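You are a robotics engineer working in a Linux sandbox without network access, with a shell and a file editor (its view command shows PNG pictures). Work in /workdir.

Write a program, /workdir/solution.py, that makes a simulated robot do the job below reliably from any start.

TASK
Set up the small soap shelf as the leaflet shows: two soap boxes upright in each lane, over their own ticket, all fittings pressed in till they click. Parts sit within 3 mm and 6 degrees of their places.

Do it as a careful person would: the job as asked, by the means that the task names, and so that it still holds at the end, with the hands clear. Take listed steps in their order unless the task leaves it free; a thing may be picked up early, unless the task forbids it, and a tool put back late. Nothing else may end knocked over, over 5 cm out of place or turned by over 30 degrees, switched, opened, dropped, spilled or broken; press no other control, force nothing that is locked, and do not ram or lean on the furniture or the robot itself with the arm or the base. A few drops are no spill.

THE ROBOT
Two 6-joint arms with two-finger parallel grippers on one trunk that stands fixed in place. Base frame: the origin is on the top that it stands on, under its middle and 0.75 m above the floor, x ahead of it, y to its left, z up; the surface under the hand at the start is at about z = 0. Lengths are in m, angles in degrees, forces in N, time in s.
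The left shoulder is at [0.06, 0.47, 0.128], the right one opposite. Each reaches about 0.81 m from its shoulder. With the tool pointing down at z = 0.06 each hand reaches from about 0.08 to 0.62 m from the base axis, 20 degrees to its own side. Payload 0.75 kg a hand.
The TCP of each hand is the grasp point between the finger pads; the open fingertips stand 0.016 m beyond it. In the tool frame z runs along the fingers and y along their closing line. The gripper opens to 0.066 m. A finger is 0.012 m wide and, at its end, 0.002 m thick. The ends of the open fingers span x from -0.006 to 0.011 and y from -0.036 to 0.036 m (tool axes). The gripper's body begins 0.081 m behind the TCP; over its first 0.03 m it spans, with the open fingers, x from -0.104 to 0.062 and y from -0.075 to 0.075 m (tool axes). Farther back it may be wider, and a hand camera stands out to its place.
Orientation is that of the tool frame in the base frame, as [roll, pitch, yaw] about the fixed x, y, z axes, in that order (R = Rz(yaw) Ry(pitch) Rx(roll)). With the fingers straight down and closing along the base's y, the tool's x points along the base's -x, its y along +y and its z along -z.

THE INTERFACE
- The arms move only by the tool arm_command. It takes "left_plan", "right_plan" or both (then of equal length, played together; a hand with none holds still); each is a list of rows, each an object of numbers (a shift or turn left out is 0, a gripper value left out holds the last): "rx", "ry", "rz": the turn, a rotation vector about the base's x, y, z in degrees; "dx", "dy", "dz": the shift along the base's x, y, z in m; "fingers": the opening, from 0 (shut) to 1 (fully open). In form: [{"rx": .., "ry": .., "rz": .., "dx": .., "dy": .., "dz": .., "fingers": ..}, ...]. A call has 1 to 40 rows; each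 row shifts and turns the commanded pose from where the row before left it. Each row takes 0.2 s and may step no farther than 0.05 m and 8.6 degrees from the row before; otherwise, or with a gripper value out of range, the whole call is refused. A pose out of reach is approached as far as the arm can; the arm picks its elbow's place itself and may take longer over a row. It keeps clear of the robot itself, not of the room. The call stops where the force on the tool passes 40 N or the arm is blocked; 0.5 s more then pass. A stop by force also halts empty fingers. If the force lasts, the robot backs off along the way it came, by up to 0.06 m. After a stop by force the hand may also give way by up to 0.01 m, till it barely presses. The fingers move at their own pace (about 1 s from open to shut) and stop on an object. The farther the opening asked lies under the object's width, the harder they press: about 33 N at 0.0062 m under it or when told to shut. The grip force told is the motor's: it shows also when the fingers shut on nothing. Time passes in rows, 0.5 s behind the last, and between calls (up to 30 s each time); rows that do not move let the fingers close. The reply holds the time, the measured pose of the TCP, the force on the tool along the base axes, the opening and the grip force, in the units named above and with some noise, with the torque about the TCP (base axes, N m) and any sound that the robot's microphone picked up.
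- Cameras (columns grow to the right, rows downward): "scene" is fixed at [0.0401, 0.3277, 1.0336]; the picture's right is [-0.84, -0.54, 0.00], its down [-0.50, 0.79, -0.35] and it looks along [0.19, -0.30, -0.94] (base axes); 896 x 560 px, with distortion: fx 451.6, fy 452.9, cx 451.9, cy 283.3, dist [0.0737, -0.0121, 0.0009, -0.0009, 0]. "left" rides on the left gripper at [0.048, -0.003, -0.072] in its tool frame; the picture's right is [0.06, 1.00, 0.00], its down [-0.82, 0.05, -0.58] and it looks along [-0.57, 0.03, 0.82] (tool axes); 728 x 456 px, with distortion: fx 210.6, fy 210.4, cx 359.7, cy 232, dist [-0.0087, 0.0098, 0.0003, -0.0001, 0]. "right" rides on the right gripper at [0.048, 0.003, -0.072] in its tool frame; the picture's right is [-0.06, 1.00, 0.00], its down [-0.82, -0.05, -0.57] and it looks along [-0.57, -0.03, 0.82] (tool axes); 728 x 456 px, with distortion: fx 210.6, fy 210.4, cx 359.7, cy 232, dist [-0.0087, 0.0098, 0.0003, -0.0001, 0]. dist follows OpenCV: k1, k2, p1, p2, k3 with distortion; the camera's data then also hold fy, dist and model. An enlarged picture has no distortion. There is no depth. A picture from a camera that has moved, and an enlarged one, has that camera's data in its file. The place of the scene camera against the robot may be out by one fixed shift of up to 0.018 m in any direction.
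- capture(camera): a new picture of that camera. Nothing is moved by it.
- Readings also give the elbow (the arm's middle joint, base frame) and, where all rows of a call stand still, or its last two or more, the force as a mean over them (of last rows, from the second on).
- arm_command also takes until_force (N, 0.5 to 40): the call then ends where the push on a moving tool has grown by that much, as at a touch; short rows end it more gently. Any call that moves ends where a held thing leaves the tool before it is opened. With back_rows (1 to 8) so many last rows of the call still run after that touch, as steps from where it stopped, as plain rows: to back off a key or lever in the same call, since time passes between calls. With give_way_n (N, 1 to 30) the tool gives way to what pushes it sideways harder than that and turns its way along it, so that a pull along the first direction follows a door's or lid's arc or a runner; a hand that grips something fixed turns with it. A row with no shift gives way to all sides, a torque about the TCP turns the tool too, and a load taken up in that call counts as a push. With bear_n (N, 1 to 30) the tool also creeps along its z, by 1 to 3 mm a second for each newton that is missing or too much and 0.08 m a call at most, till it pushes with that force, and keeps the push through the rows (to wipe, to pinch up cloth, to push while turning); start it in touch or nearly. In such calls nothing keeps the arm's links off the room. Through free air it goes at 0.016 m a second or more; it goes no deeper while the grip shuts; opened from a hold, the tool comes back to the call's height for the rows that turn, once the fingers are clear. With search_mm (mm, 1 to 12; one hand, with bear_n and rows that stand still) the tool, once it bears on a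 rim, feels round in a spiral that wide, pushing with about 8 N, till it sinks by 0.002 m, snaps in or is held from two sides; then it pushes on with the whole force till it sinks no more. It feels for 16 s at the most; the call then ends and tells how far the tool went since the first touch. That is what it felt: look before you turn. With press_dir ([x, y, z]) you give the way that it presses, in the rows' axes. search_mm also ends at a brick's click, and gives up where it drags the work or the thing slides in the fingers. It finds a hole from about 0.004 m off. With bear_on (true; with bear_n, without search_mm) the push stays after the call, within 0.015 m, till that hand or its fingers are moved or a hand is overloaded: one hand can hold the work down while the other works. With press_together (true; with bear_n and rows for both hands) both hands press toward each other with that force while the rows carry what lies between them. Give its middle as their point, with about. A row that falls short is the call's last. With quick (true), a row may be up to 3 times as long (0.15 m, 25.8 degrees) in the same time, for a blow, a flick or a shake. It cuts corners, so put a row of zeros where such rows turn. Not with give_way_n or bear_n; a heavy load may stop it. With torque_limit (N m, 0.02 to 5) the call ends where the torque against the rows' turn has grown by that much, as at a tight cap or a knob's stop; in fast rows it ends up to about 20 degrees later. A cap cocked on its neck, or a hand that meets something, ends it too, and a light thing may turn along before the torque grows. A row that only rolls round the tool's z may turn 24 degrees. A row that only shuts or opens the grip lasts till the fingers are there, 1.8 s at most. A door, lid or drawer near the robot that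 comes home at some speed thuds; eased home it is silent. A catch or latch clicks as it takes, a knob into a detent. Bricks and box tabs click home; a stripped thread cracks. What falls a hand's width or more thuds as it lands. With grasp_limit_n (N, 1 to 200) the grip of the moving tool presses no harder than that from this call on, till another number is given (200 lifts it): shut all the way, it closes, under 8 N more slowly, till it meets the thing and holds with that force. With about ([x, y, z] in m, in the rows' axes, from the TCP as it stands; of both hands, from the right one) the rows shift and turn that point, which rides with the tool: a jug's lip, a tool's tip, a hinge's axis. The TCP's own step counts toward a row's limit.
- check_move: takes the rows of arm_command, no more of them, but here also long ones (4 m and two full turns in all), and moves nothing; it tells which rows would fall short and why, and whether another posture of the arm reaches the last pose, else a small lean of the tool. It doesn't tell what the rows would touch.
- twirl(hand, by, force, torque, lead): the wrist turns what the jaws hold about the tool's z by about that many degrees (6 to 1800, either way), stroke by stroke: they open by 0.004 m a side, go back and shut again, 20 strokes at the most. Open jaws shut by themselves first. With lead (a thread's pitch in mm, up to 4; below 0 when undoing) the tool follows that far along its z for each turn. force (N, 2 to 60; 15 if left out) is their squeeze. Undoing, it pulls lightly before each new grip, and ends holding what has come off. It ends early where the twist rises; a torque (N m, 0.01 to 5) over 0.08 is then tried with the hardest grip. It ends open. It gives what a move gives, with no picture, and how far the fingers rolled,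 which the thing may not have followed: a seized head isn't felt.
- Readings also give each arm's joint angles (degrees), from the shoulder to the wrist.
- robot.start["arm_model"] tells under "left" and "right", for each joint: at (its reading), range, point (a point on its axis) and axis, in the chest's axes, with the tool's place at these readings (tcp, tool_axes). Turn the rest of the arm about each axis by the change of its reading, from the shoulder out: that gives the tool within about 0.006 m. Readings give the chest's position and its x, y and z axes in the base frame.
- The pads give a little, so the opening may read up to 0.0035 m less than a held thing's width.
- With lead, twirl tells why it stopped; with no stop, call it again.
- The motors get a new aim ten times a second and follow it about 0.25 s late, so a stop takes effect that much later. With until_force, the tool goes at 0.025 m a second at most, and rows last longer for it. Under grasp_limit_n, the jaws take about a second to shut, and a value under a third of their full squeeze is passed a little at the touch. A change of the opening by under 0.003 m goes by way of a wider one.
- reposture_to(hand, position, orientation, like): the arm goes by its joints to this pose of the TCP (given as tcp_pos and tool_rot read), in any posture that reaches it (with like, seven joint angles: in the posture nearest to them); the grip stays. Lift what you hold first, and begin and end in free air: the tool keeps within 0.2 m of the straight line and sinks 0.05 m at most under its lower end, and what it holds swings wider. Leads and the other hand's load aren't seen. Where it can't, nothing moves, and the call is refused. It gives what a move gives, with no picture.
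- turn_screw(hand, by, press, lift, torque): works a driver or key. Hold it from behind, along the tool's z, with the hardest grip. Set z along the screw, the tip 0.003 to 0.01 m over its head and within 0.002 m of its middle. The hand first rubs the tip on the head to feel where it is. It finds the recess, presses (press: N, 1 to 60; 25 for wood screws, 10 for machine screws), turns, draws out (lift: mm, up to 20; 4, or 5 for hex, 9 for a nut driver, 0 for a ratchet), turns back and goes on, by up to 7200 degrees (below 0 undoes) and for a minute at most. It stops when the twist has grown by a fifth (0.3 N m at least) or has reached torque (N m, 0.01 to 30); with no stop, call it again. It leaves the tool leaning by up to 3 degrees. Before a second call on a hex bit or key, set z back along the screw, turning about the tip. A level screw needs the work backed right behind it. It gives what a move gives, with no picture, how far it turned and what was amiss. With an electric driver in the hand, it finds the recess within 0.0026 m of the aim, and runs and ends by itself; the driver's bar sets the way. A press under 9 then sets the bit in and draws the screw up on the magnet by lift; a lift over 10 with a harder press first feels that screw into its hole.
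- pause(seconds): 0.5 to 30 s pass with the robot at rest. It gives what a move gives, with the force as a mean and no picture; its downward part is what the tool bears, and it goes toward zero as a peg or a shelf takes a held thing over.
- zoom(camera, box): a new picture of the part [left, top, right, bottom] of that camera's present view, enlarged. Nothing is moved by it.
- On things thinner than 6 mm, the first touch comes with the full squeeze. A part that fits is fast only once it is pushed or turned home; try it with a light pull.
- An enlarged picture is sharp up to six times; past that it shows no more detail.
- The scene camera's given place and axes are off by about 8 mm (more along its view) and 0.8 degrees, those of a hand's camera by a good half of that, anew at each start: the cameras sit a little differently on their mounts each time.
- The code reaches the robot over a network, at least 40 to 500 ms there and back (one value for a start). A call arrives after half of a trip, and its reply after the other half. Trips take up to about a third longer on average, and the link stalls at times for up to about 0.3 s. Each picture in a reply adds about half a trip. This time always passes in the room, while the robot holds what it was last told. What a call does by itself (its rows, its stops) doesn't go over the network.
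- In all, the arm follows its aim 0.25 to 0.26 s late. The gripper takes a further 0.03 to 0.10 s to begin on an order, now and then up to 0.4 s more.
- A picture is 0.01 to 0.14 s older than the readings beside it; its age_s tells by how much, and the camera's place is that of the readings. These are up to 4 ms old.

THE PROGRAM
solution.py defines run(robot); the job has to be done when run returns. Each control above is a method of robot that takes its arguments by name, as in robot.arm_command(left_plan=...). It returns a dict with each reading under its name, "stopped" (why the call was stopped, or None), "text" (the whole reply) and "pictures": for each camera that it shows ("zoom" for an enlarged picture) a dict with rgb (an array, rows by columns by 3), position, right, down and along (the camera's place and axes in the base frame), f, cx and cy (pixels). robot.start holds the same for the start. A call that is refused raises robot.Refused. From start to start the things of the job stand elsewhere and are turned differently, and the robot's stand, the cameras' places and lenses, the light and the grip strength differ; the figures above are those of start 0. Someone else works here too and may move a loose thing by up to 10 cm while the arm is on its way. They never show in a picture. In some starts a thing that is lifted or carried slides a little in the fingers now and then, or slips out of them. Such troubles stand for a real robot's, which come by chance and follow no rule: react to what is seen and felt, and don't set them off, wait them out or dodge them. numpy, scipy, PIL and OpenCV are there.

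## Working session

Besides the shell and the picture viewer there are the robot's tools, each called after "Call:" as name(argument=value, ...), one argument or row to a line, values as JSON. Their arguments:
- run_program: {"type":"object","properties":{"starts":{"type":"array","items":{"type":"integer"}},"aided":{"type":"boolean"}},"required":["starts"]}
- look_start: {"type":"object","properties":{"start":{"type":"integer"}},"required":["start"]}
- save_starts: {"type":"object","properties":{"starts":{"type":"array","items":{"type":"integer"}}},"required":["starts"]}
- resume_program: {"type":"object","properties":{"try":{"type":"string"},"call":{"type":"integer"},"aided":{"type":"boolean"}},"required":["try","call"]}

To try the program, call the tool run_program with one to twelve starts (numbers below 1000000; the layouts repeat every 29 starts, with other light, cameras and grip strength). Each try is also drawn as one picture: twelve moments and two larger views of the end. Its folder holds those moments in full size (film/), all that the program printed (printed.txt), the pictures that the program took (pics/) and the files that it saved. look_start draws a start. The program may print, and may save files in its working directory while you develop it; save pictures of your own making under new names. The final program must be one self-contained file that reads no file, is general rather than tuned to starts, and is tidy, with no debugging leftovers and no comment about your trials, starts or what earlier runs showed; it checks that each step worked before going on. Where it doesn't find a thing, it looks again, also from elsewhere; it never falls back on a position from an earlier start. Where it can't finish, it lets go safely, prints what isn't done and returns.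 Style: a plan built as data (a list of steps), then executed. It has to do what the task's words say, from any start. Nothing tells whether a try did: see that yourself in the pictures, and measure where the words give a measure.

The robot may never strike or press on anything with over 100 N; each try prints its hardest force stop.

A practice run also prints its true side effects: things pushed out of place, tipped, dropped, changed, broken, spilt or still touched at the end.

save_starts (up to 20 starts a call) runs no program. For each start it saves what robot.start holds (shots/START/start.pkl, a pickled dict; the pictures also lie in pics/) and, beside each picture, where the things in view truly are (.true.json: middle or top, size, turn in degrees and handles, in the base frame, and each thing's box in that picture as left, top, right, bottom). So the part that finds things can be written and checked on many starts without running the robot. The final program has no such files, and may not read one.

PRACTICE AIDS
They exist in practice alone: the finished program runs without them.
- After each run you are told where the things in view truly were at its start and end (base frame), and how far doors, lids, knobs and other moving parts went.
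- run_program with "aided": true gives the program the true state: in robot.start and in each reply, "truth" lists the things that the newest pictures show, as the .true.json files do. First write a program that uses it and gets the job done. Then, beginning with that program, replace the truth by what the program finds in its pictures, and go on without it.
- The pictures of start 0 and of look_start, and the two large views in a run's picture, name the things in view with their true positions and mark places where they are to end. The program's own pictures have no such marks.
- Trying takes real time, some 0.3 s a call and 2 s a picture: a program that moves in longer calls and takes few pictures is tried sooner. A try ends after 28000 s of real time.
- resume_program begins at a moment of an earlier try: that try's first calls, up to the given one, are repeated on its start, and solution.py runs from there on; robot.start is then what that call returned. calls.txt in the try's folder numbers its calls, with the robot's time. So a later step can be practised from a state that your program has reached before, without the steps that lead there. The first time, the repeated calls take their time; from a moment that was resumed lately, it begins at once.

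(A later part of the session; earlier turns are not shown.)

```bash
cd /workdir; cat src/h_plan.py; cat dev/devtools.py dev/core.py dev/rec1.py dev/w.py dev/t14.py
```

```text
# ---------------------------------------------------------------- choosing how to move a part

CARRY = 0.12                # height of the fingertips, and of what they hold, on the way
TILTS = np.r_[-90:-20:10, -20:20:5, 20:91:10]
ASIDE = np.array([(0, 0)] + [spot for far in (8, 16, 28, 42) for spot in arc((0, 0), far, 0, 315, 8)]) * MM


@dataclass(frozen=True, eq=False)
class Hold:
    grip: Grip
    tool: np.ndarray        # the tool's pose in the part's frame
    cost: float


@dataclass
class Move:
    arm: Arm
    thing: Thing
    hold: Hold
    take: list              # the tool's poses from above the part down to it
    opening: float          # of the fingers on that way
    way: list               # the part's poses from above its goal down to it
    step: Step = None       # what it completes; none for a stop on the table


@functools.lru_cache(None)
def holds(kind):
    """All the ways to hold a part with nothing but the pads touching it."""
    found = []
    for grip, sign, tilt in itertools.product(kind.grips, (1, -1), TILTS):
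        closing = np.eye(3)[grip.axis] * sign
        axes = np.c_[np.cross(closing, (0, 0, -1)), closing, (0, 0, -1)] @ rot_y(tilt * DEG)
        tool = pose(np.array(grip.tips) * MM - axes @ TIPS, axes)
        if gap((gripper(grip.width + 4), tool), (kind.shape, np.eye(4))) > 0.9 * MM:
            found.append(Hold(grip, tool, grip.cost))
    return found


def way_down(kind, placed):
    """The poses of a part on its way down to the table."""
    top = np.ptp(apply(placed, kind.shape.corners)[:, 2])
    return [raised(placed, height) for height in (max(top - 8 * MM, 40 * MM), 20 * MM, 8 * MM, 0)]


def rise(kind, placed, hold):
    """How far the fingers must rise from a hold to be well above the part."""
    top = apply(placed, kind.shape.corners)[:, 2].max()
    return max(top + 18 * MM - apply(placed @ hold.tool, TIPS)[2], 45 * MM)


def rising(kind, placed, hold):
    return [raised(placed, height) for height in (rise(kind, placed, hold), 20 * MM, 0)]


def strain(arm, tool):
    """How awkward a pose is for an arm; infinite out of reach."""
    slant = math.degrees(math.acos(min(-tool[2, 2], 1)))
    if slant > 62:
        return np.inf
    q = arm.backward(tool)
    spare = arm.spare(q) / DEG
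    if spare < 1.5:
        return np.inf
    return (slant / 32) ** 2 + max(1 - spare / 14, 0) ** 2 * 2 + (q[5] / np.pi) ** 2 * 0.3


def within_reach(arm, placed, tool):
    """A part's pose, leant towards the shoulder if the arm that holds it needs that."""
    across = np.cross((0, 0, 1), unit((arm.shoulder - placed[:3, 3]) * (1, 1, 0)))
    for lean in (0, 4, 8, 12):
        leant = pose(placed[:3, 3], cv2.Rodrigues(across * lean * DEG)[0] @ placed[:3, :3])
        if arm.backward(leant @ tool)[2] > LOWEST[2] + 12 * DEG:
            break
    return leant


def squeeze(world, arm, tools, opening, ignore):
    """How cramped some poses are; infinite where one of them touches."""
    least = 8 * MM
    for tool in tools:
        least = min(least, world.arm_clearance(arm, arm.backward(tool), opening, ignore))
        if least < 0:
            return np.inf
    return (1 - least / (8 * MM)) ** 2 * 2


def climb(world, arm, tool, opening, thing=None, held=None):
    """Postures from a pose up to carrying height, as steep as reach and room allow; none if it is shut in."""
    lowest = apply(tool, TIPS)[2] if held is None else apply(tool @ held, thing.kind.shape.corners)[:, 2].min()
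    path, height = [arm.backward(tool)], max(CARRY - lowest, 0)
    needed = min(world.arm_clearance(arm, path[0], opening, thing, held), 0) - 0.1 * MM
    count = int(np.ceil(height / (25 * MM)))
    for _ in range(count):
        for aside in ASIDE:
            higher = shifted(tool, (*aside, height / count))
            q = arm.backward(higher)
            if arm.spare(q) > DEG and world.arm_clearance(arm, q, opening, thing, held) > needed:
                break
        else:
            return None
        path, tool = path + [q], higher
    return path


class Option:
    """A hold at one end of a move. Whether it has room is worked out only when asked."""

    def __init__(self, world, arm, thing, hold, way, opening, extra=0.0):
        self.world, self.arm, self.thing, self.hold = world, arm, thing, hold
        self.way, self.opening = way, opening
        self.strain = strain(arm, way[-1] @ hold.tool)
        if self.strain < np.inf:
            entry = within_reach(arm, way[0], hold.tool)
            self.way = [entry, *way[1:]]
            self.strain = max(self.strain, strain(arm, entry @ hold.tool), strain(arm, way[1] @ hold.tool))
            self.strain += hold.cost / 2 + extra

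    def cost(self):
        tools = [stop @ self.hold.tool for stop in self.way[::-1]]
        cost = self.strain + squeeze(self.world, self.arm, tools, self.opening, self.thing)
        free = cost < np.inf and climb(self.world, self.arm, tools[-1], self.opening, self.thing,
                                       inverse(self.hold.tool))
        return cost if free else np.inf


def take_options(world, arms, thing, placed):
    """Ways to take a part; where they are poor, also with the fingers leaning, which tip it a little."""
    options = []
    for leans in ((0,), (-8, 8), (-16, 16)):
        for arm, hold, lean in itertools.product(arms, holds(thing.kind), leans):
            grip = hold.grip
            tips, axis = np.array(grip.tips) * MM, np.cross(placed[2, :3], np.eye(3)[grip.axis])
            tipped = placed @ pose(tips) @ from_twist(np.r_[0, 0, 0, axis * lean * DEG]) @ pose(-tips)
            opening = grip.opening + 2 * round((thing.kind.height - grip.tips[2]) * abs(lean) * DEG)
            if (tipped @ hold.tool)[2, 2] < -0.4 and opening <= FULL_OPENING:
                options.append(Option(world, arm, thing, hold, rising(thing.kind, tipped, hold), opening,
                                      abs(lean) / 6))
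        options = [option for option in options if option.strain < np.inf]
        if cheapest([[option] for option in options], 2.5)[1]:
            break
    return options


def seat_options(world, arms, thing, step, choice):
    turns = [np.eye(4)] + [flat(0, 0, np.pi)] * thing.kind.two_faced
    options = (Option(world, arm, thing, hold, [world.base @ step.seat @ stop @ turn for stop in step.way],
                      step.release or hold.grip.opening)
               for arm in arms for hold in choice for turn in turns)
    return [option for option in options if option.strain < np.inf]


def pairs(takes, puts):
    """The moves that use one arm and one hold at both ends."""
    by_hold = {}
    for put in puts:
        by_hold.setdefault((put.arm, put.hold), []).append(put)
    return [(take, put) for take in takes for put in by_hold.get((take.arm, take.hold), ())]


def cheapest(chains, limit=np.inf):
    """The chain of options that costs least, with its cost."""
    best = (limit, None)
    for bound, chain in sorted(((sum(o.strain for o in chain), chain) for chain in chains),
                               key=lambda item: item[0]):
        if bound >= best[0]:
            break
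        for option in chain:
            bound += option.cost - option.strain
            if bound >= best[0]:
                break
        else:
            best = (bound, chain)
    return best


def free_places(world, thing):
    """Where on the table a thing could stand, each with how crowded it is there."""
    spots = np.array(list(itertools.product(np.arange(0.14, 0.6, 0.04), np.arange(-0.38, 0.4, 0.04), [0])))
    room = np.full(len(spots), 0.09)
    for shape, placed in world.fixed + [other.body for other in world.things if other is not thing]:
        room = np.minimum(room, shape.distance(apply(inverse(placed), spots + (0, 0, CELL))))
    return [(flat(x, y, yaw * DEG), (0.09 - free) * 20)
            for (x, y, _), free in zip(spots, room) if free > 0.03 for yaw in range(0, 360, 30)]


def relay(world, later, arms, thing, step, limit, keep_off=None):
    """The cheapest move to a stop on the table from which a part can later go to its place."""
    def best_of(options, count):
        chosen = []
        for option in sorted(options, key=lambda option: option.strain):
            if len(chosen) < count and option.strain < limit and option.cost < limit:
                chosen.append(option)
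        return chosen

    takes = best_of(take_options(world, arms, thing, thing.pose), 14)
    puts = [put for arm in arms for put in best_of(seat_options(later, [arm], thing, step, holds(thing.kind)), 5)]
    ranked = []
    for placed, crowding in free_places(world, thing) if takes and puts else ():
        if keep_off is None or np.linalg.norm(placed[:3, 3] - keep_off) > 0.17:
            first = min(take.cost + strain(take.arm, placed @ take.hold.tool) for take in takes)
            if first < limit:
                second = min(put.cost + strain(put.arm, placed @ put.hold.tool) for put in puts)
                ranked.append((crowding + first + second, crowding, placed))
    best = (limit, None)
    for rank, (bound, crowding, placed) in enumerate(sorted(ranked, key=lambda item: item[0])[:600]):
        if bound >= best[0] - 0.3 or (best[1] and rank > 60):
            break
        if world.clearance((thing.kind.shape, raised(placed, MM)), thing, table=False) < 12 * MM:
            continue
        down = way_down(thing.kind, placed)
        first, chain = cheapest(pairs(takes, [
            Option(world, take.arm, thing, take.hold, down, take.hold.grip.opening, crowding)
            for take in takes]), best[0])
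        if chain:
            second, rest = cheapest(pairs([
                Option(later, put.arm, thing, put.hold, rising(thing.kind, placed, put.hold), put.hold.grip.opening)
                for put in puts], puts), best[0] - first)
            if rest:
                best = (first + second, as_move(*chain))
    return best


def as_move(take, put, step=None):
    return Move(take.arm, take.thing, take.hold, [stop @ take.hold.tool for stop in take.way],
                take.opening, put.way, step)


def easiest_take(world, arms, thing):
    return cheapest([option] for option in take_options(world, arms, thing, thing.pose))[0]


def fetching(world, arms, thing, limit, keep_off=None):
    """A move that brings a part to where it is easy to take when its turn comes."""
    step, later = world.at_turn_of(thing.kind)
    return relay(world, later, arms, thing, step, limit, keep_off)[1]


def early_move(world, arms):
    """A move for a part that the shelf would hem in before its turn, if there is one."""
    for thing in world.loose:
        then = easiest_take(world.at_turn_of(thing.kind)[1], arms, thing)
        if then > 4 and then > easiest_take(world, arms, thing) + 2:
            move = fetching(world, arms, thing, 20)
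            if move:
                return move


def next_move(world, arms, step):
    """The best move towards a step: straight to its place, to a stop on the table, or making room."""
    parts = [thing for thing in world.loose if thing.kind is step.kind]
    cost, chain = cheapest([pair for thing in parts for pair in pairs(
        take_options(world, arms, thing, thing.pose), seat_options(world, arms, thing, step, holds(step.kind)))])
    move = chain and as_move(*chain, step)
    for thing in parts:
        if cost > 4:
            longer, first = relay(world, world, arms, thing, step, min(cost - 2, 20))
            if first:
                cost, move = longer + 2, first
    for thing in parts:
        for other in sorted(world.loose, key=lambda other: np.linalg.norm(other.middle - thing.middle))[1:5]:
            if not move and easiest_take(
                    world.having([t for t in world.things if t is not other]), arms, thing) < np.inf:
                move = fetching(world, arms, other, 20, thing.middle)
    if not move:
        raise Trouble(f"no {step.kind.name} can be brought to its place")
    return move


def ways_on(world, load, step):
    """The way for a part that is in the hand already: to a step's place, or else to the table."""
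    arm, thing = load.arm, load.thing
    hold = Hold(load.grip, inverse(load.pose), 0.0)
    if step:
        _, chain = cheapest([option] for option in seat_options(world, [arm], thing, step, [hold]))
        if chain:
            return chain[0].way, step
    options = [Option(world, arm, thing, hold, way_down(thing.kind, placed @ rest), load.grip.opening,
                      crowding + 9 * (rest is not thing.kind.rests[0]))
               for placed, crowding in free_places(world, thing) for rest in thing.kind.rests
               if world.clearance((thing.kind.shape, raised(placed @ rest, MM)), thing, table=False) > 12 * MM]
    _, chain = cheapest([option] for option in options)
    if not chain:
        raise Trouble(f"there is no room to set the {thing.kind.name} down")
    return chain[0].way, None


def route(world, arm, start, goal, opening, thing=None, held=None):
    """Postures that lead from one to another clear of everything, as directly as can be."""
    def room(path):
        least = 0.02
        for a, b in zip(path, path[1:]):
            for q in np.linspace(a, b, int(np.abs((b - a) * (2, 2, 2, 1, 1, 0.5)).max() / (6 * DEG)) + 2)[1:-1]:
                least = min(least, world.arm_clearance(arm, q, opening, thing, held))
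        return least

    def drawn_in(q):
        return np.r_[q[0], PARKED[1:5], q[5]]

    middle = (start + goal) / 2
    paths = [[start, goal], [start, arm.backward(raised(arm.forward(middle), 0.04)), goal],
             [start, middle - (12 * DEG, 0, 0, 0, 0, 0), goal],
             [start, drawn_in(middle), goal], [start, drawn_in(start), drawn_in(goal), goal]]
    rooms = []
    for path in paths:
        rooms.append(room(path) if min(map(arm.spare, path[1:-1]), default=1) > 0 else -1)
        if rooms[-1] > 8 * MM:
            break
    if max(rooms) < -4 * MM:
        raise Trouble(f"no free way for the {arm.side} arm")
    return paths[int(np.argmax(rooms))][1:]


def vantages(world, arm, target, count, besides=()):
    """Some postures, unlike each other and those besides, from which the camera sees a point."""
    found = []
    for yaw, tilt, lean, side, far in itertools.product(
            range(0, 360, 24), (-30, -15, 0, 20), (-15, 0, 15), (-0.6, 0, 0.6), (0.24, 0.3)):
        axes = pointing_down(yaw * DEG, tilt * DEG, lean * DEG)
        tool = pose(target - axes @ apply(arm.mount, unit(np.array([side, -0.55, 1])) * far), axes)
        if tool[2, 3] > CARRY + 0.03 and arm.spare(q := arm.backward(tool)) > 5 * DEG:
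            found.append(q)
    chosen = []
    while found and len(chosen) < count:
        others = np.array([*besides, *chosen] or [PARKED])
        unlike = np.linalg.norm((np.array(found)[:, None] - others) * (2, 2, 2, 2, 2, 0.6), axis=2).min(1)
        q = found.pop(int(unlike.argmax()))
        if world.arm_clearance(arm, q, FULL_OPENING) > 15 * MM:
            chosen.append(q)
    return sorted(chosen, key=lambda q: q[5])
from load import *
import core,time
KIND={k.name:k for k in KINDS}
def tw(a,b): return to_twist(inverse(a)@b)/[MM,MM,MM,DEG,DEG,DEG]
def f1(a): return '['+' '.join('%.1f'%x for x in a)+']'
def slant(T): return round(np.degrees(np.arccos(min(1,-T[2,2]))))
class Dev:
    n=0; f=None; frame=np.eye(4); truth=None; tbase=None
    def true(s,thing,p):
        if not s.truth: return ''
        T=s.truth['things'] if isinstance(s.truth,dict) else s.truth
        for t in T:
            if 'base' in t['name']: s.tbase=flat(*t['centre'][:2],t['yaw']*DEG)
        if s.tbase is None: return ''
        p=s.tbase@inverse(s.job.world.base)@p; m=apply(p,thing.kind.shape.middle)
        T=[t for t in T if thing.kind.name.split()[-1] in t['name']]
        if not T: return ' | no truth'
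        t=min(T,key=lambda t:np.linalg.norm(m-t['centre']))
        if np.linalg.norm(m-t['centre'])>.04: return ' | far'
        return f" | true-mine {f1((t['centre']-m)@p[:3,:3]/MM)} yaw {((t['yaw']-yaw_of(p)/DEG+90)%(180 if thing.kind.two_faced else 360)-90):.1f} tilt {t['tilt']} vs {np.degrees(np.arccos(min(1,p[2,2]))):.1f}"
    def log(s,*a):
        if s.f is None: s.f=open('log.txt','w')
        print(*a,file=s.f,flush=True)
    def save(s,tag,img): cv2.imwrite(f'v{s.n:02d}{tag}.jpg',img[:,:,::-1])
    def move(s,job,step,m):
        s.n+=1; s.job=job; s.frame=job.world.base
        s.log(f'#{s.n} call {s.calls()} t={m.arm.reply["t"]:.0f} {step} {m.arm.side} {"final" if m.step else "RELAY to "+f1(m.way[-1][:3,3]/MM)} from {f1(m.thing.middle/MM)} tips {m.hold.grip.tips} slant {slant(m.thing.pose@m.hold.tool)}/{slant(m.way[-1]@m.hold.tool)}')
        s.dump(job)
        for t in job.world.things: t.logged=1
    def calls(s): return getattr(s.job.arms[0].robot,'n','?')
    def dump(s,job):
        w=job.world
        pickle.dump(dict(base=w.base,arms=[(a.offsets,a.mount,a.gains,a.aim) for a in job.arms],things=[(t.kind.name,t.pose,t.fitted) for t in w.things],room=[x.corners for x in w.room.solids],clutter=w.clutter.astype('f4'),done=[PLAN.index(d) for d in job.done]),open(f'state{s.calls()}.pkl','wb'))
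    def seen(s,view,job,thing,fit):
        s.log(f'  seen {fit.support:.2f} {fit.count} {f1(tw(thing.pose,fit.pose))}'+s.true(thing,fit.pose)); s.save('a',draw(view,thing.kind.traces,fit.pose,job.world.near(thing.middle,thing)))
    def held(s,view,load,fit):
        pickle.dump(dict(side=load.arm.side,kind=load.thing.kind.name,pose=load.pose,tool=view.tool,cam=view.pose,opening=view.opening,gains=load.arm.gains,truth=s.truth,base=s.job.world.base,grip=(load.grip.axis,load.grip.tips),rgb=cv2.imencode('.png',np.uint8(np.clip(view.rgb,0,255)))[1],focal=view.focal,centre=view.centre,empty=np.packbits(view.empty)),open(f'held{s.calls()}.pkl','wb'))
        s.log(f'  held {fit.support:.2f} {fit.count} {f1(tw(view.tool@load.pose,fit.pose))} open {load.arm.opening:.1f}'+s.true(load.thing,fit.pose)); s.img=draw(view,load.thing.kind.traces,fit.pose); s.save('b',s.img)
    def base(s,view,job,empty,hiders,fit):
        at=np.eye(4); at[:3,3]=apply(inverse(job.world.base),view.tool[:3,3])*(1,1,0)
        s.log(f'  base {fit.support:.2f} {fit.count} {f1(tw(job.world.base@at,fit.pose@at))}'); s.save('b',draw(view,base_traces(empty),fit.pose,hiders,img=s.img,col=(255,0,255)))
    def moved(s,arm,tool,heard=''):
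        R=s.frame[:3,:3]; s.log(f'    at {f1((apply(arm.tool,TIPS)-apply(tool,TIPS))@R/MM)} {f1(turn_between(tool,arm.tool)@R/DEG)} F {f1(arm.force@R)} {heard.strip()}')
    def world(s,job,views):
        s.log('  world: wanting',[k.name for k in wanting(job.world.things)],[(t.kind.name,f1(t.middle/MM),'up' if t.upright else 'LYING') for t in job.world.things if not t.fitted and getattr(t,'logged',0)==0 or not t.upright])
        for t in job.world.things: t.logged=1
    def trouble(s,job,t):
        s.log(f'  TROUBLE at call {s.calls()}: {t}; open {job.busy.opening:.1f} tips {f1(apply(job.busy.tool,TIPS)/MM)}')
        if getattr(s,'stop',0): raise SystemExit
    def gripped(s,arm,grip): s.log(f'  gripped {arm.opening:.1f} of {grip.width} F {arm.reply[arm.side+"_grip_force"]}')
    def check(s,job,arm,thing):
        arm.set_fingers(66); view=arm.look(); fit=job.refit(view,thing); s.log(f'  check {fit.support:.2f} {fit.count} {f1(tw(thing.pose,fit.pose))}'+s.true(thing,fit.pose)); s.save('c',draw(view,thing.kind.traces,fit.pose,job.world.near(thing.middle,thing)))
DEV=core.DEV=Dev()
class Counted:
    def __init__(s,robot,n=0): s.r=robot; s.n=n; s.start=robot.start; s.Refused=robot.Refused; s.rec=open('rec.pkl','wb')
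    def __getattr__(s,k):
        def call(**kw):
            s.n+=1; t0=time.time(); r=getattr(s.r,k)(**kw)
            pickle.dump((s.n,k,kw,{a:b for a,b in r.items() if a not in('pictures','text')},[(a.aim,) for a in DEV.job.arms],time.time()-t0),s.rec); s.rec.flush()
            if r.get('truth'): DEV.truth=r['truth']
            if 'heard' in r['text'] or r['stopped']: DEV.log('    >> call',s.n,r['stopped'] or '',r['text'].partition('heard')[2].strip())
            return r
        return call
def restore(robot,path,n):
    d=pickle.load(open(path,'rb')); robot.start.setdefault('pictures',{})
    for side in('left','right'): robot.start['pictures'].setdefault(side,{'rgb':np.zeros((4,4,3),'u1')})
    job=Job(Counted(robot,n)); w=job.world; w.base=d['base']
    for a,c in zip(job.arms,d['arms']):
        a.offsets,a.mount,a.gains=c[:3]
        if len(c)>3: a.aim=c[3]
    w.things=[Thing(KIND[k],p,f) for k,p,f in d['things']]; w.room=Shape([Solid(c/MM) for c in d['room']],12*MM); w.clutter=d['clutter']; job.focus=w.base[:3,3]; job.done=[PLAN[i] for i in d['done']]
    DEV.job=job
    return job
import glob,pickle,sys
_src=''.join(open(f).read()+'\n\n' for f in sorted(glob.glob('/workdir/src/[a-z]_*.py')))
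open('/tmp/_all.py','w').write(_src)
exec(compile(_src,'/tmp/_all.py','exec'))
np.set_printoptions(precision=2,suppress=True,linewidth=200)
def draw(view,traces,placed,hiders=(),img=None,col=(255,255,0),k=2,gain=1.3):
    if img is None:
        img=np.clip(view.rgb*gain,0,255).astype('u1'); img[view.blind]=img[view.blind]//2+np.uint8([40,0,0]); img=cv2.resize(img,None,fx=k,fy=k,interpolation=cv2.INTER_CUBIC)
    p,o,c=outline_in(view,traces,placed,hiders)
    for u in view.project(apply(placed,p)):
        cv2.circle(img,tuple(np.int32(((u+.5)*k-.5)*16)),14,col,-1,cv2.LINE_AA,4)
    return img
from load import *
import sys
def recs(p):
    f=open(p,'rb'); out=[]
    while True:
        try: out.append(pickle.load(f))
        except EOFError: return out
def replay(run,start):
    st=pickle.load(open(f'/workdir/shots/{start}/start.pkl','rb'))
    return st,recs(run+'/rec.pkl')
if __name__=='__main__':
    st,R=replay('/workdir/runs/013_start3',3)
    arms=[Arm(Fake(st),s) for s in('left','right')]
    a=arms[1]
    for n,k,kw,r,aims,dt in R:
        if k!='arm_command' or 'right_plan' not in kw: continue
        q0=a.read.copy(); aim0,slack0=aims[1]
        T=a.forward(aim0)
        for row in kw['right_plan']:
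            T=pose(T[:3,3]+[row.get(x,0) for x in('dx','dy','dz')],cv2.Rodrigues(np.array([row.get(x,0.) for x in('rx','ry','rz')])*DEG)[0]@T[:3,:3])
        aim1=a.backward(T); a.note(r)
        print(n,len(kw['right_plan']),'daim',(aim1-aim0)/DEG,'dread',(a.read-q0)/DEG,'aim-read',(aim1-a.read)/DEG,'F',r['right_force'],'z %.1f'%(r['right_tcp_pos'][2]*1e3))
from rec1 import *
from devtools import *
def state(path,start):
    st=pickle.load(open(f'/workdir/shots/{start}/start.pkl','rb'))
    class F: 
        Refused=Exception
        def __init__(s): s.start=st
    import os; cwd=os.getcwd(); os.chdir('/tmp'); job=restore(F(),os.path.join(cwd,path),0); os.chdir(cwd); return job
def why(W,arm,q,op,ign=None):
    tool=arm.forward(q); o=[]
    for nm,shape in(('fingers',fingers(op)),*((f'body{i}',Shape([b],5*MM)) for i,b in enumerate(BODY))):
      for (n,b),m in zip(list(zip(('room','stand','base'),W.fixed))+[(t.kind.name,t.body) for t in W.things if t is not ign],[10,8,1]+[1 if t.fitted else 4 for t in W.things if t is not ign]):
        g=gap((shape,tool),b)
        if g<(m+2)*MM: o.append((nm,n,round(g/MM)))
    elbow,corner=arm.elbow(q); wrist = tool[:3, 3] - tool[:3, 2] * HAND
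    l1=np.linspace(arm.shoulder, elbow, 10); l2=np.linspace(elbow, wrist + unit(elbow - wrist) * 0.105, 8)
    for n,g in(('upper',gripper(op).nearest(apply(inverse(tool),l1),.1)-.025),('fore',gripper(op).nearest(apply(inverse(tool),l2),.1)-.025),('elbow',W.room.nearest(np.r_[l1,l2,[corner]],.1)-.045),('clutter',gripper(op).nearest(apply(inverse(tool),W.clutter),.1)-.006),('table',apply(tool,gripper(op).corners)[:,2].min()-.002)):
        if g<.002: o.append((n,round(g/MM)))
    return o
def explain(W,opts,k=8):
    for o in sorted(opts,key=lambda o:o.strain)[:k]: print('  ',o.arm.side,o.hold.grip.tips,round(o.strain,1),round(o.cost,1),slant(o.way[-1]@o.hold.tool),[why(W,o.arm,o.arm.backward(w@o.hold.tool),o.opening,o.thing) for w in (o.way[-1],o.way[0])])
from w import *
import sys,time
from t11 import world_of
def sim(W,arms,tag):
    out=[]; t00=time.process_time()
    def do(m):
        T0=m.thing.pose@m.hold.tool; ld=(m.thing.kind.shape,inverse(m.hold.tool)); note=''
        try:
            h=(m.hold.grip.width,m.thing,inverse(m.hold.tool)); a,b=climb(W,m.arm,m.take[0],*h),climb(W,m.arm,m.way[0]@m.hold.tool,*h); route(W,m.arm,a[-1],b[-1],*h)
        except Trouble as e: note=' ROUTE '+str(e)
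        s=f'{m.thing.kind.name}:{m.arm.side[0]}{slant(m.take[-1])}/{slant(m.way[-1]@m.hold.tool)}{"" if m.step else " RELAY"+f1(m.thing.middle[:2]/MM)+f1(m.way[-1][:2,3]/MM)}{note}'
        m.thing.pose=m.way[-1]
        if m.step: m.thing.fitted=True; m.thing.pose=W.base@m.step.seat
        return s
    for k in range(5):
        m=early_move(W,arms)
        if not m: break
        out.append('EARLY '+do(m))
    for step in PLAN:
        for k in range(5):
            t0=time.process_time()
            try: m=next_move(W,arms,step)
            except Trouble as e: out.append(f'FAIL {step}'); break
            dt=time.process_time()-t0; s=do(m)
            if not m.step or 'ROUTE' in s or dt>8: out.append(s+f' {dt:.0f}s')
            if m.step: break
    print(tag,f'{time.process_time()-t00:.0f}s',out,flush=True)
if __name__=='__main__':
    for x in sys.argv[1:]:
        if x.isdigit():
            run=f'/workdir/runs/010_start{x}'; arms,base,views=load(run,int(x)); sim(world_of(run,base),arms,x)
        else:
            job=state(x,int(x.split('start')[1].split('/')[0])); sim(job.world,job.arms,x)
```

```bash
cd /workdir; ls runs/017_start0 | head -30; ls runs/017_start0/film; ls runs/*.png runs/017_start0/*.png 2>/dev/null | tail; grep -n "TROUBLE\|>> call" runs/017_start*/log.txt | grep -v "snap$" | cut -c1-220 | head -70
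```

```text
calls.txt
film
film.png
held111.pkl
held134.pkl
held155.pkl
held175.pkl
held207.pkl
held231.pkl
held253.pkl
held279.pkl
held300.pkl
held323.pkl
held342.pkl
held345.pkl
held361.pkl
held364.pkl
held380.pkl
held404.pkl
held423.pkl
held443.pkl
held464.pkl
held481.pkl
held508.pkl
held528.pkl
held550.pkl
held577.pkl
held602.pkl
held622.pkl
held92.pkl
00_0s.png
01_37s.png
02_73s.png
03_119s.png
04_177s.png
05_283s.png
06_392s.png
07_545s.png
08_757s.png
09_887s.png
10_1041s.png
11_1213s.png
runs/017_start0/film.png
runs/017_start0/log.txt:71:  TROUBLE at call 187: the front fence is not where it was; open 65.3 tips [521.4 384.9 57.2]
runs/017_start0/log.txt:164:  TROUBLE at call 342: the lavender box has slid in the fingers; open 29.3 tips [368.0 58.9 121.7]
runs/017_start0/log.txt:176:  TROUBLE at call 361: the lavender box has slid in the fingers; open 29.3 tips [366.7 60.3 120.5]
runs/017_start1/log.txt:111:    >> call 250  : pop
runs/017_start1/log.txt:154:  TROUBLE at call 319: the lavender box is not where it was; open 66.0 tips [135.6 -177.4 80.9]
runs/017_start1/log.txt:272:    >> call 516 stopped in row 3 (right hand): the force on the tool passed its limit at 40 N (the readings are from after the stop); the commanded pose is now the measured one 
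runs/017_start1/log.txt:273:  TROUBLE at call 516: the right arm stopped: stopped in row 3 (right hand): the force on the tool passed its limit at 40 N (the readings are from after the stop); the commanded pose is now th
runs/017_start1/log.txt:317:  TROUBLE at call 577: the flag does not click; open 5.3 tips [301.6 -100.5 51.9]
runs/017_start1/log.txt:319:  TROUBLE at call 581: the flag has slid in the fingers; open 5.0 tips [304.4 -99.6 99.5]
runs/017_start1/log.txt:330:  TROUBLE at call 594: the flag does not click; open 5.0 tips [303.4 -101.6 44.1]
runs/017_start2/log.txt:29:    >> call 119  : pop
runs/017_start2/log.txt:43:    >> call 138  : pop
runs/017_start2/log.txt:91:  TROUBLE at call 213: something is in the way of the hand; open 22.1 tips [467.7 28.1 14.4]
runs/017_start2/log.txt:139:    >> call 301 stopped in row 8 (right hand): the held thing left the tool; the commanded pose is now the measured one 
runs/017_start2/log.txt:140:  TROUBLE at call 301: the right arm stopped: stopped in row 8 (right hand): the held thing left the tool; the commanded pose is now the measured one; open 0.0 tips [209.7 -244.0 79.1]
runs/017_start2/log.txt:223:    >> call 442  : pop
runs/017_start2/log.txt:239:    >> call 465  : pop
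runs/017_start2/log.txt:300:    >> call 552  : pop
runs/017_start4/log.txt:86:    >> call 206  : pop
runs/017_start4/log.txt:113:    >> call 248  : pop
runs/017_start4/log.txt:153:  TROUBLE at call 319: the orange box is not where it was; open 65.9 tips [230.6 -62.1 81.9]
```

View /workdir/runs/017_start1/film.png

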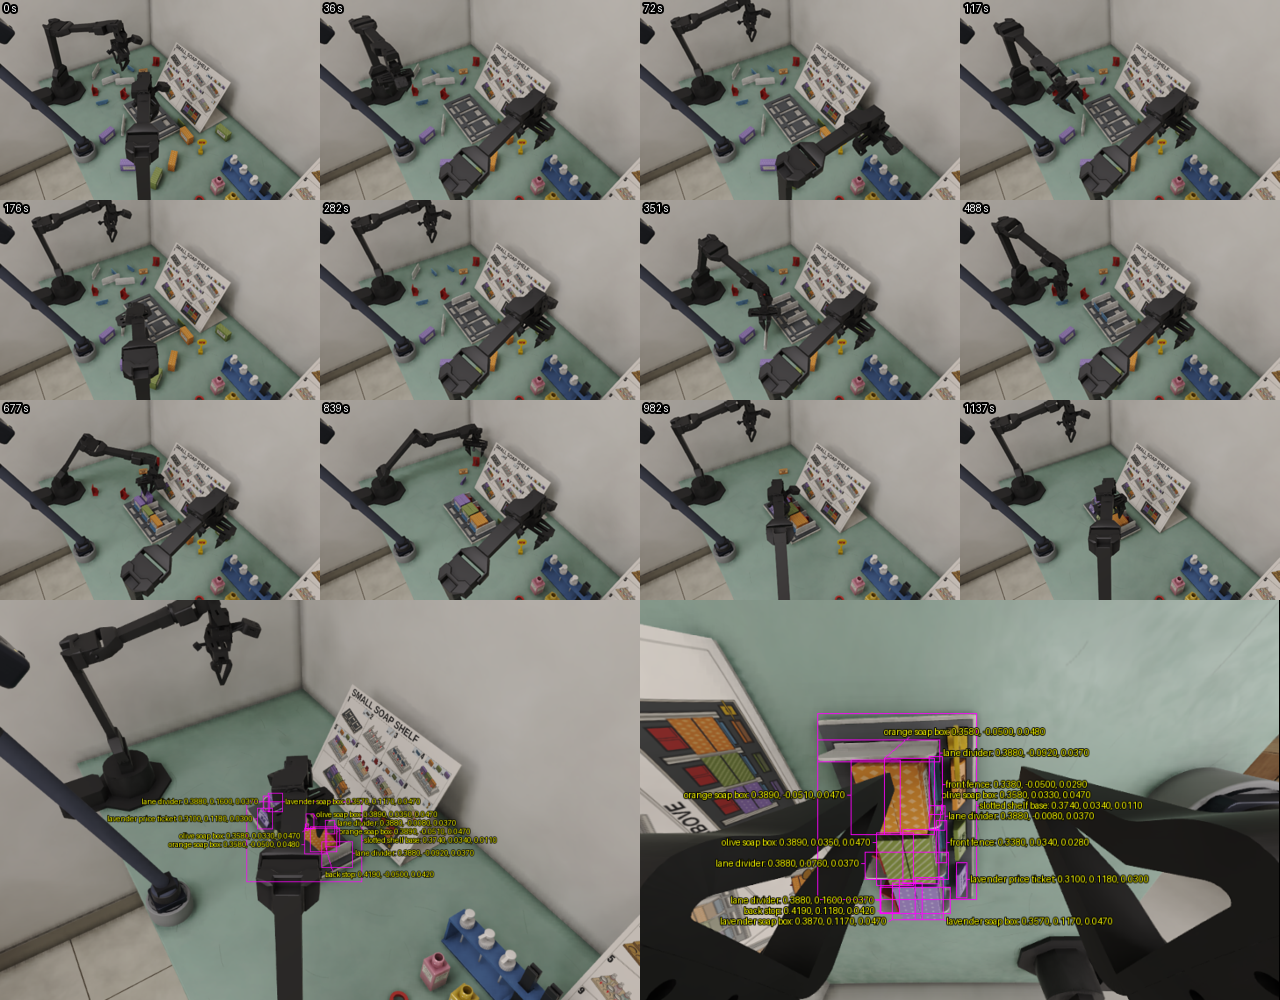

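```bash
cd /workdir; sed -n 1,125p runs/017_start1/log.txt | cut -c1-200
```

```text
survey 81 [] 52
#1 call 81 t=146 the divider at -126, 14 mm on the base left final from [381.5 357.8 23.0] tips (0, 0, 18) slant 5/5
  seen 1.00 229 [0.6 1.4 1.0 -0.2 -0.3 -0.6] | true-mine [0.8 -2.1 -1.0] yaw 0.0 tilt 0 vs 0.4
    at [0.4 -0.6 1.0] [0.2 -0.1 0.2] F [1.3 1.5 1.9] 
    at [0.4 -0.1 0.4] [-0.1 -0.1 0.0] F [0.1 1.3 2.5] 
    at [0.0 -0.5 0.4] [-0.3 0.0 -0.2] F [-0.5 0.7 2.3] 
  gripped 2.0 of 3 F 30.0
  held 0.79 113 [0.2 0.4 -0.5 0.7 0.1 -0.9] open 2.0 | true-mine [0.8 -1.8 0.8] yaw -0.4 tilt 0 vs 0.3
  base 0.85 395 [-0.3 -0.6 0.3 0.1 0.1 0.1]
    at [0.1 0.6 0.9] [-0.0 0.2 0.1] F [0.8 0.5 1.4] 
    at [0.9 -0.9 -0.5] [-0.1 -0.1 -0.3] F [0.9 0.6 2.2] 
    at [1.8 1.9 6.0] [0.6 -0.5 0.2] F [0.5 0.3 10.7] 
    at [1.6 1.9 5.8] [0.6 -0.6 0.2] F [3.6 2.0 20.0] 
    >> call 99  : snap
    at [-0.6 -0.4 -1.1] [0.1 -0.1 -0.2] F [4.3 4.4 12.2] snap
  check 0.99 225 [-0.3 -0.7 0.0 0.2 0.1 -0.1] | true-mine [0.3 0.8 -0.1] yaw 0.1 tilt 0 vs 0.2
#2 call 104 t=243 the divider at -42, 14 mm on the base left final from [317.1 419.3 23.0] tips (0, 0, 18) slant 0/0
  seen 1.00 227 [-0.5 1.0 1.0 0.0 -0.2 -0.5] | true-mine [-0.0 -2.6 -1.0] yaw -0.6 tilt 0 vs 0.2
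    at [-1.1 -0.7 -0.2] [0.1 -0.1 0.0] F [1.3 0.4 3.1] 
    at [0.8 -0.4 0.9] [0.0 -0.0 0.1] F [-0.5 -0.1 2.7] 
    at [-0.2 1.0 0.6] [0.1 0.0 0.0] F [-0.0 1.7 2.8] 
  gripped 2.0 of 3 F 30.5
  held 0.93 128 [0.2 0.4 0.2 -0.4 0.0 -0.4] open 2.0 | true-mine [0.1 -1.4 0.6] yaw -0.0 tilt 1 vs 0.7
  base 0.75 331 [-0.5 -0.2 0.6 0.1 0.2 0.1]
    at [0.4 0.8 0.5] [-0.1 0.0 -0.1] F [0.7 0.6 1.3] 
    at [-0.9 0.8 0.9] [-0.0 -0.1 -0.0] F [1.3 1.4 1.7] 
    at [0.2 -0.1 4.2] [0.1 -0.1 0.1] F [0.1 -0.1 12.1] 
    >> call 119  : snap
    at [-0.4 -0.5 -0.9] [0.1 -0.0 0.1] F [2.0 1.0 12.6] snap
  check 1.00 226 [-0.5 -0.5 -0.2 -0.1 0.1 0.1] | true-mine [0.4 0.4 0.2] yaw -0.1 tilt 0 vs 0.1
#3 call 124 t=211 the divider at 42, 14 mm on the base right final from [216.4 52.0 23.0] tips (0, 0, 18) slant 0/0
  seen 1.00 206 [0.8 -1.1 0.5 0.1 -0.2 -0.5] | true-mine [-0.5 -0.9 -0.5] yaw -0.1 tilt 0 vs 0.2
    at [1.0 0.5 -0.5] [0.1 0.2 0.1] F [-1.9 0.8 1.5] 
    at [-0.4 0.2 1.3] [-0.0 0.3 -0.2] F [-2.5 0.9 1.9] 
    at [-0.4 0.2 0.1] [0.1 0.2 -0.2] F [-2.2 0.9 2.2] 
  gripped 2.0 of 3 F 30.1
  held 0.76 115 [-0.2 0.7 0.2 0.3 -1.0 -0.8] open 2.0 | true-mine [1.2 -0.4 -0.3] yaw 0.9 tilt 4 vs 5.0
  base 0.76 258 [0.1 -0.4 0.4 -0.1 -0.1 -0.0]
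    at [-0.9 -0.4 -1.4] [-0.2 -0.1 -0.0] F [1.8 -1.9 0.5] 
    at [1.0 -1.2 -0.3] [-0.1 -0.2 0.2] F [1.5 -1.0 1.5] 
    at [-0.3 -0.9 0.3] [-0.0 0.0 -0.0] F [-2.5 0.6 3.4] 
    >> call 143  : snap
    at [0.1 -0.9 -0.8] [-0.1 -0.1 0.1] F [-3.9 0.9 16.3] snap
  check 1.00 229 [0.1 -0.3 -0.3 -0.2 -0.1 0.2] | true-mine [-0.1 0.2 0.3] yaw -0.2 tilt 0 vs 0.2
#4 call 148 t=282 the divider at 126, 14 mm on the base left RELAY to [180.0 -60.0 0.0] from [268.1 541.4 23.0] tips (0, 30, 18) slant 20/20
  seen 0.95 215 [-1.2 -0.8 0.7 -0.0 0.2 1.5] | true-mine [-1.3 -2.0 -0.7] yaw 0.4 tilt 0 vs 0.2
    at [0.2 0.3 1.1] [0.1 0.1 0.2] F [0.8 -0.1 3.4] 
    at [0.6 0.5 -0.1] [-0.3 0.0 0.1] F [0.9 0.3 3.3] 
    at [-0.0 0.1 3.6] [-0.4 0.2 0.4] F [-0.7 0.4 3.0] 
  gripped 2.0 of 3 F 29.8
  held 0.98 104 [-0.4 1.7 -3.1 3.8 0.2 -0.6] open 2.0 | true-mine [-0.0 1.2 2.6] yaw -0.3 tilt 4 vs 3.8
    at [-0.8 0.1 1.2] [0.0 0.2 -0.5] F [1.4 0.7 1.4] 
    at [1.0 0.7 1.1] [0.1 -0.3 0.0] F [0.9 0.5 2.3] 
    at [-0.3 0.1 -0.5] [-0.1 0.4 0.1] F [0.7 0.3 1.4] 
#5 call 169 t=328 the divider at 126, 14 mm on the base right final from [180.0 -60.0 23.0] tips (0, 0, 18) slant 0/0
  seen 1.00 206 [-2.6 1.3 -0.0 0.0 0.1 -0.3] | true-mine [0.4 0.8 0.0] yaw 0.2 tilt 0 vs 0.1
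    at [-0.4 0.4 -0.6] [-0.0 0.2 0.0] F [-1.4 1.0 1.9] 
    at [-0.8 0.2 0.4] [-0.0 0.2 0.0] F [-1.2 0.7 2.0] 
    at [-0.6 -0.0 -0.5] [-0.2 -0.1 0.0] F [0.0 0.0 1.4] 
  gripped 2.0 of 3 F 30.2
  held 0.88 133 [-0.1 -0.0 -3.0 1.0 0.3 -0.3] open 2.0 | true-mine [-1.4 1.6 -0.3] yaw -0.5 tilt 1 vs 1.3
  base 0.86 166 [0.3 -0.9 -0.1 -0.2 -0.1 0.1]
    at [-1.0 0.3 1.6] [-0.0 -0.1 -0.1] F [-1.0 0.8 2.0] 
    at [0.2 0.4 -0.2] [0.3 0.2 0.1] F [-1.4 2.1 1.8] 
    at [-0.8 0.1 5.3] [0.4 0.3 -0.0] F [1.9 -3.9 10.5] 
    >> call 186  : snap
    at [-0.2 -1.3 -0.1] [0.1 -0.0 0.0] F [-1.1 -0.5 10.5] snap
  check 0.99 226 [0.5 -0.8 -0.7 -0.1 0.1 -0.0] | true-mine [-0.5 0.8 0.7] yaw 0.0 tilt 0 vs 0.1
#6 call 191 t=369 the front fence at -84, -36 mm on the base left final from [474.0 462.2 13.5] tips (0, 0, 11) slant 0/0
  seen 0.94 117 [-0.9 1.2 -0.3 -0.1 -0.1 1.5] | far
    at [0.2 0.7 0.4] [-0.1 -0.0 0.1] F [-0.0 1.2 2.9] 
    at [-0.2 -0.1 0.5] [0.1 -0.0 0.2] F [0.2 1.5 2.5] 
    at [-0.3 -0.6 -0.3] [-0.0 -0.0 0.1] F [0.3 2.1 1.7] 
  gripped 2.0 of 3 F 30.0
  held 0.70 54 [-0.2 0.2 -2.4 0.7 2.8 -1.0] open 2.0 | far
  base 0.92 164 [-0.5 -0.2 -0.3 -0.1 0.1 0.1]
    at [0.4 0.2 -0.9] [-0.1 0.2 -0.2] F [0.1 0.6 0.8] 
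    at [0.6 0.3 0.6] [-0.1 0.2 -0.2] F [1.2 1.1 2.0] 
    at [1.1 -0.6 -0.3] [0.1 -0.1 -0.2] F [1.0 0.3 2.8] 
    at [1.0 -0.9 -1.0] [0.1 -0.2 0.1] F [3.2 2.0 12.2] 
    >> call 207  : snap
    at [0.4 -0.5 -2.1] [-0.1 -0.2 0.1] F [3.3 3.5 15.6] snap
  check 0.83 112 [-0.5 -0.4 0.0 0.2 0.1 0.4] | far
#7 call 212 t=440 the front fence at 0, -36 mm on the base left final from [365.6 480.5 13.5] tips (0, 0, 11) slant 0/0
  seen 0.92 124 [-1.0 1.4 -0.6 0.1 -0.1 -1.3] | true-mine [1.1 -2.6 1.1] yaw 0.2 tilt 0 vs 0.1
    at [0.5 -0.3 0.7] [0.3 0.1 -0.0] F [0.1 1.0 2.7] 
    at [0.4 -0.4 0.3] [-0.2 -0.1 -0.1] F [0.4 0.1 2.6] 
    at [-0.4 0.1 0.5] [-0.2 -0.1 0.0] F [0.3 0.8 2.8] 
  gripped 2.0 of 3 F 30.2
  held 0.76 58 [0.3 0.1 0.2 0.4 1.3 -0.2] open 2.0 | true-mine [1.2 -0.9 2.6] yaw 0.3 tilt 0 vs 1.2
  base 0.86 152 [-0.3 0.2 -0.5 -0.0 0.1 0.0]
    at [-0.2 0.8 1.9] [0.4 0.0 0.0] F [1.5 1.5 1.5] 
    at [0.0 -1.2 1.8] [-0.2 -0.0 -0.1] F [1.9 0.8 2.4] 
    at [0.1 -0.2 1.4] [0.1 -0.1 -0.1] F [1.0 0.1 1.7] 
    >> call 228  : snap
    at [0.6 -0.7 -2.4] [0.0 -0.3 -0.0] F [5.4 3.7 8.9] snap
  check 0.82 111 [-0.4 0.3 -0.3 0.1 0.1 -0.2] | true-mine [0.4 -0.3 0.8] yaw 0.2 tilt 0 vs 0.2
#8 call 233 t=478 the front fence at 84, -36 mm on the base left final from [193.4 269.8 13.5] tips (0, 0, 11) slant 10/10
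  seen 0.81 117 [0.3 -0.1 -1.1 -0.2 0.1 -0.6] | true-mine [-1.2 -1.3 1.6] yaw 0.5 tilt 0 vs 0.2
    at [0.6 -0.2 -0.1] [0.3 -0.1 -0.1] F [0.3 0.2 2.5] 
    at [0.4 0.0 -0.6] [-0.0 0.3 -0.0] F [0.7 0.6 2.9] 
    at [-0.3 0.6 0.6] [-0.1 0.4 -0.1] F [1.2 -0.5 3.6] 
  gripped 2.0 of 3 F 29.8
  held 0.76 58 [0.2 0.2 -2.0 0.2 -0.6 -0.1] open 2.0 | true-mine [-1.4 0.1 2.8] yaw -0.6 tilt 0 vs 0.6
  base 0.76 127 [0.0 0.7 -0.4 0.1 0.0 0.1]
    at [0.3 -1.1 1.8] [-0.1 -0.1 -0.0] F [1.1 1.9 3.0] 
    at [-0.8 0.2 -0.1] [0.3 0.1 0.0] F [0.6 1.0 1.0] 
    at [0.1 -0.1 1.4] [-0.0 -0.0 0.1] F [2.7 1.5 2.3] 
    >> call 249  : snap
    at [-0.3 -0.6 -2.2] [-0.1 0.2 -0.0] F [0.1 -2.2 9.3] snap
    >> call 250  : pop
  check 0.74 102 [0.0 0.4 0.4 0.2 0.0 -0.7] | true-mine [-0.0 -0.4 1.1] yaw -0.3 tilt 0 vs 0.2
#9 call 254 t=515 the lavender box at -84, -18 mm on the base left final from [118.8 28.5 26.0] tips (0, 0, 38) slant 0/0
  seen 1.00 212 [0.6 -0.8 -3.3 0.0 -0.7 -0.3] | true-mine [1.2 0.7 3.3] yaw 0.2 tilt 0 vs 0.7
    at [0.1 -0.4 -0.2] [-0.1 -0.2 0.1] F [1.6 0.7 2.4] 
    at [-0.3 -0.2 -0.6] [-0.1 0.1 0.3] F [1.6 -0.3 3.4] 
    at [0.2 -0.2 0.1] [-0.0 -0.2 0.0] F [1.1 0.9 2.3] 
  gripped 29.4 of 30 F 30.0
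  held 0.88 150 [-0.5 -0.3 0.5 -0.5 0.5 -0.1] open 29.4 | true-mine [-0.1 1.0 1.2] yaw -0.3 tilt 0 vs 0.6
  base 0.90 191 [-0.4 0.1 -0.2 0.0 0.1 0.0]
    at [0.9 -0.4 0.5] [-0.2 -0.0 -0.1] F [0.4 1.6 1.0] 
    at [-0.5 -0.8 0.0] [-0.2 0.1 0.1] F [-0.1 2.1 1.1] 
    at [-0.6 0.2 0.1] [0.4 -0.1 -0.1] F [1.1 1.1 2.3] 
    at [0.9 -0.0 -0.9] [-0.1 0.1 -0.1] F [0.4 1.4 5.7] 
  check 0.93 179 [1.1 -0.2 -1.2 -0.3 -0.3 -0.2] | true-mine [-1.0 1.0 1.2] yaw 0.2 tilt 0 vs 0.4
```

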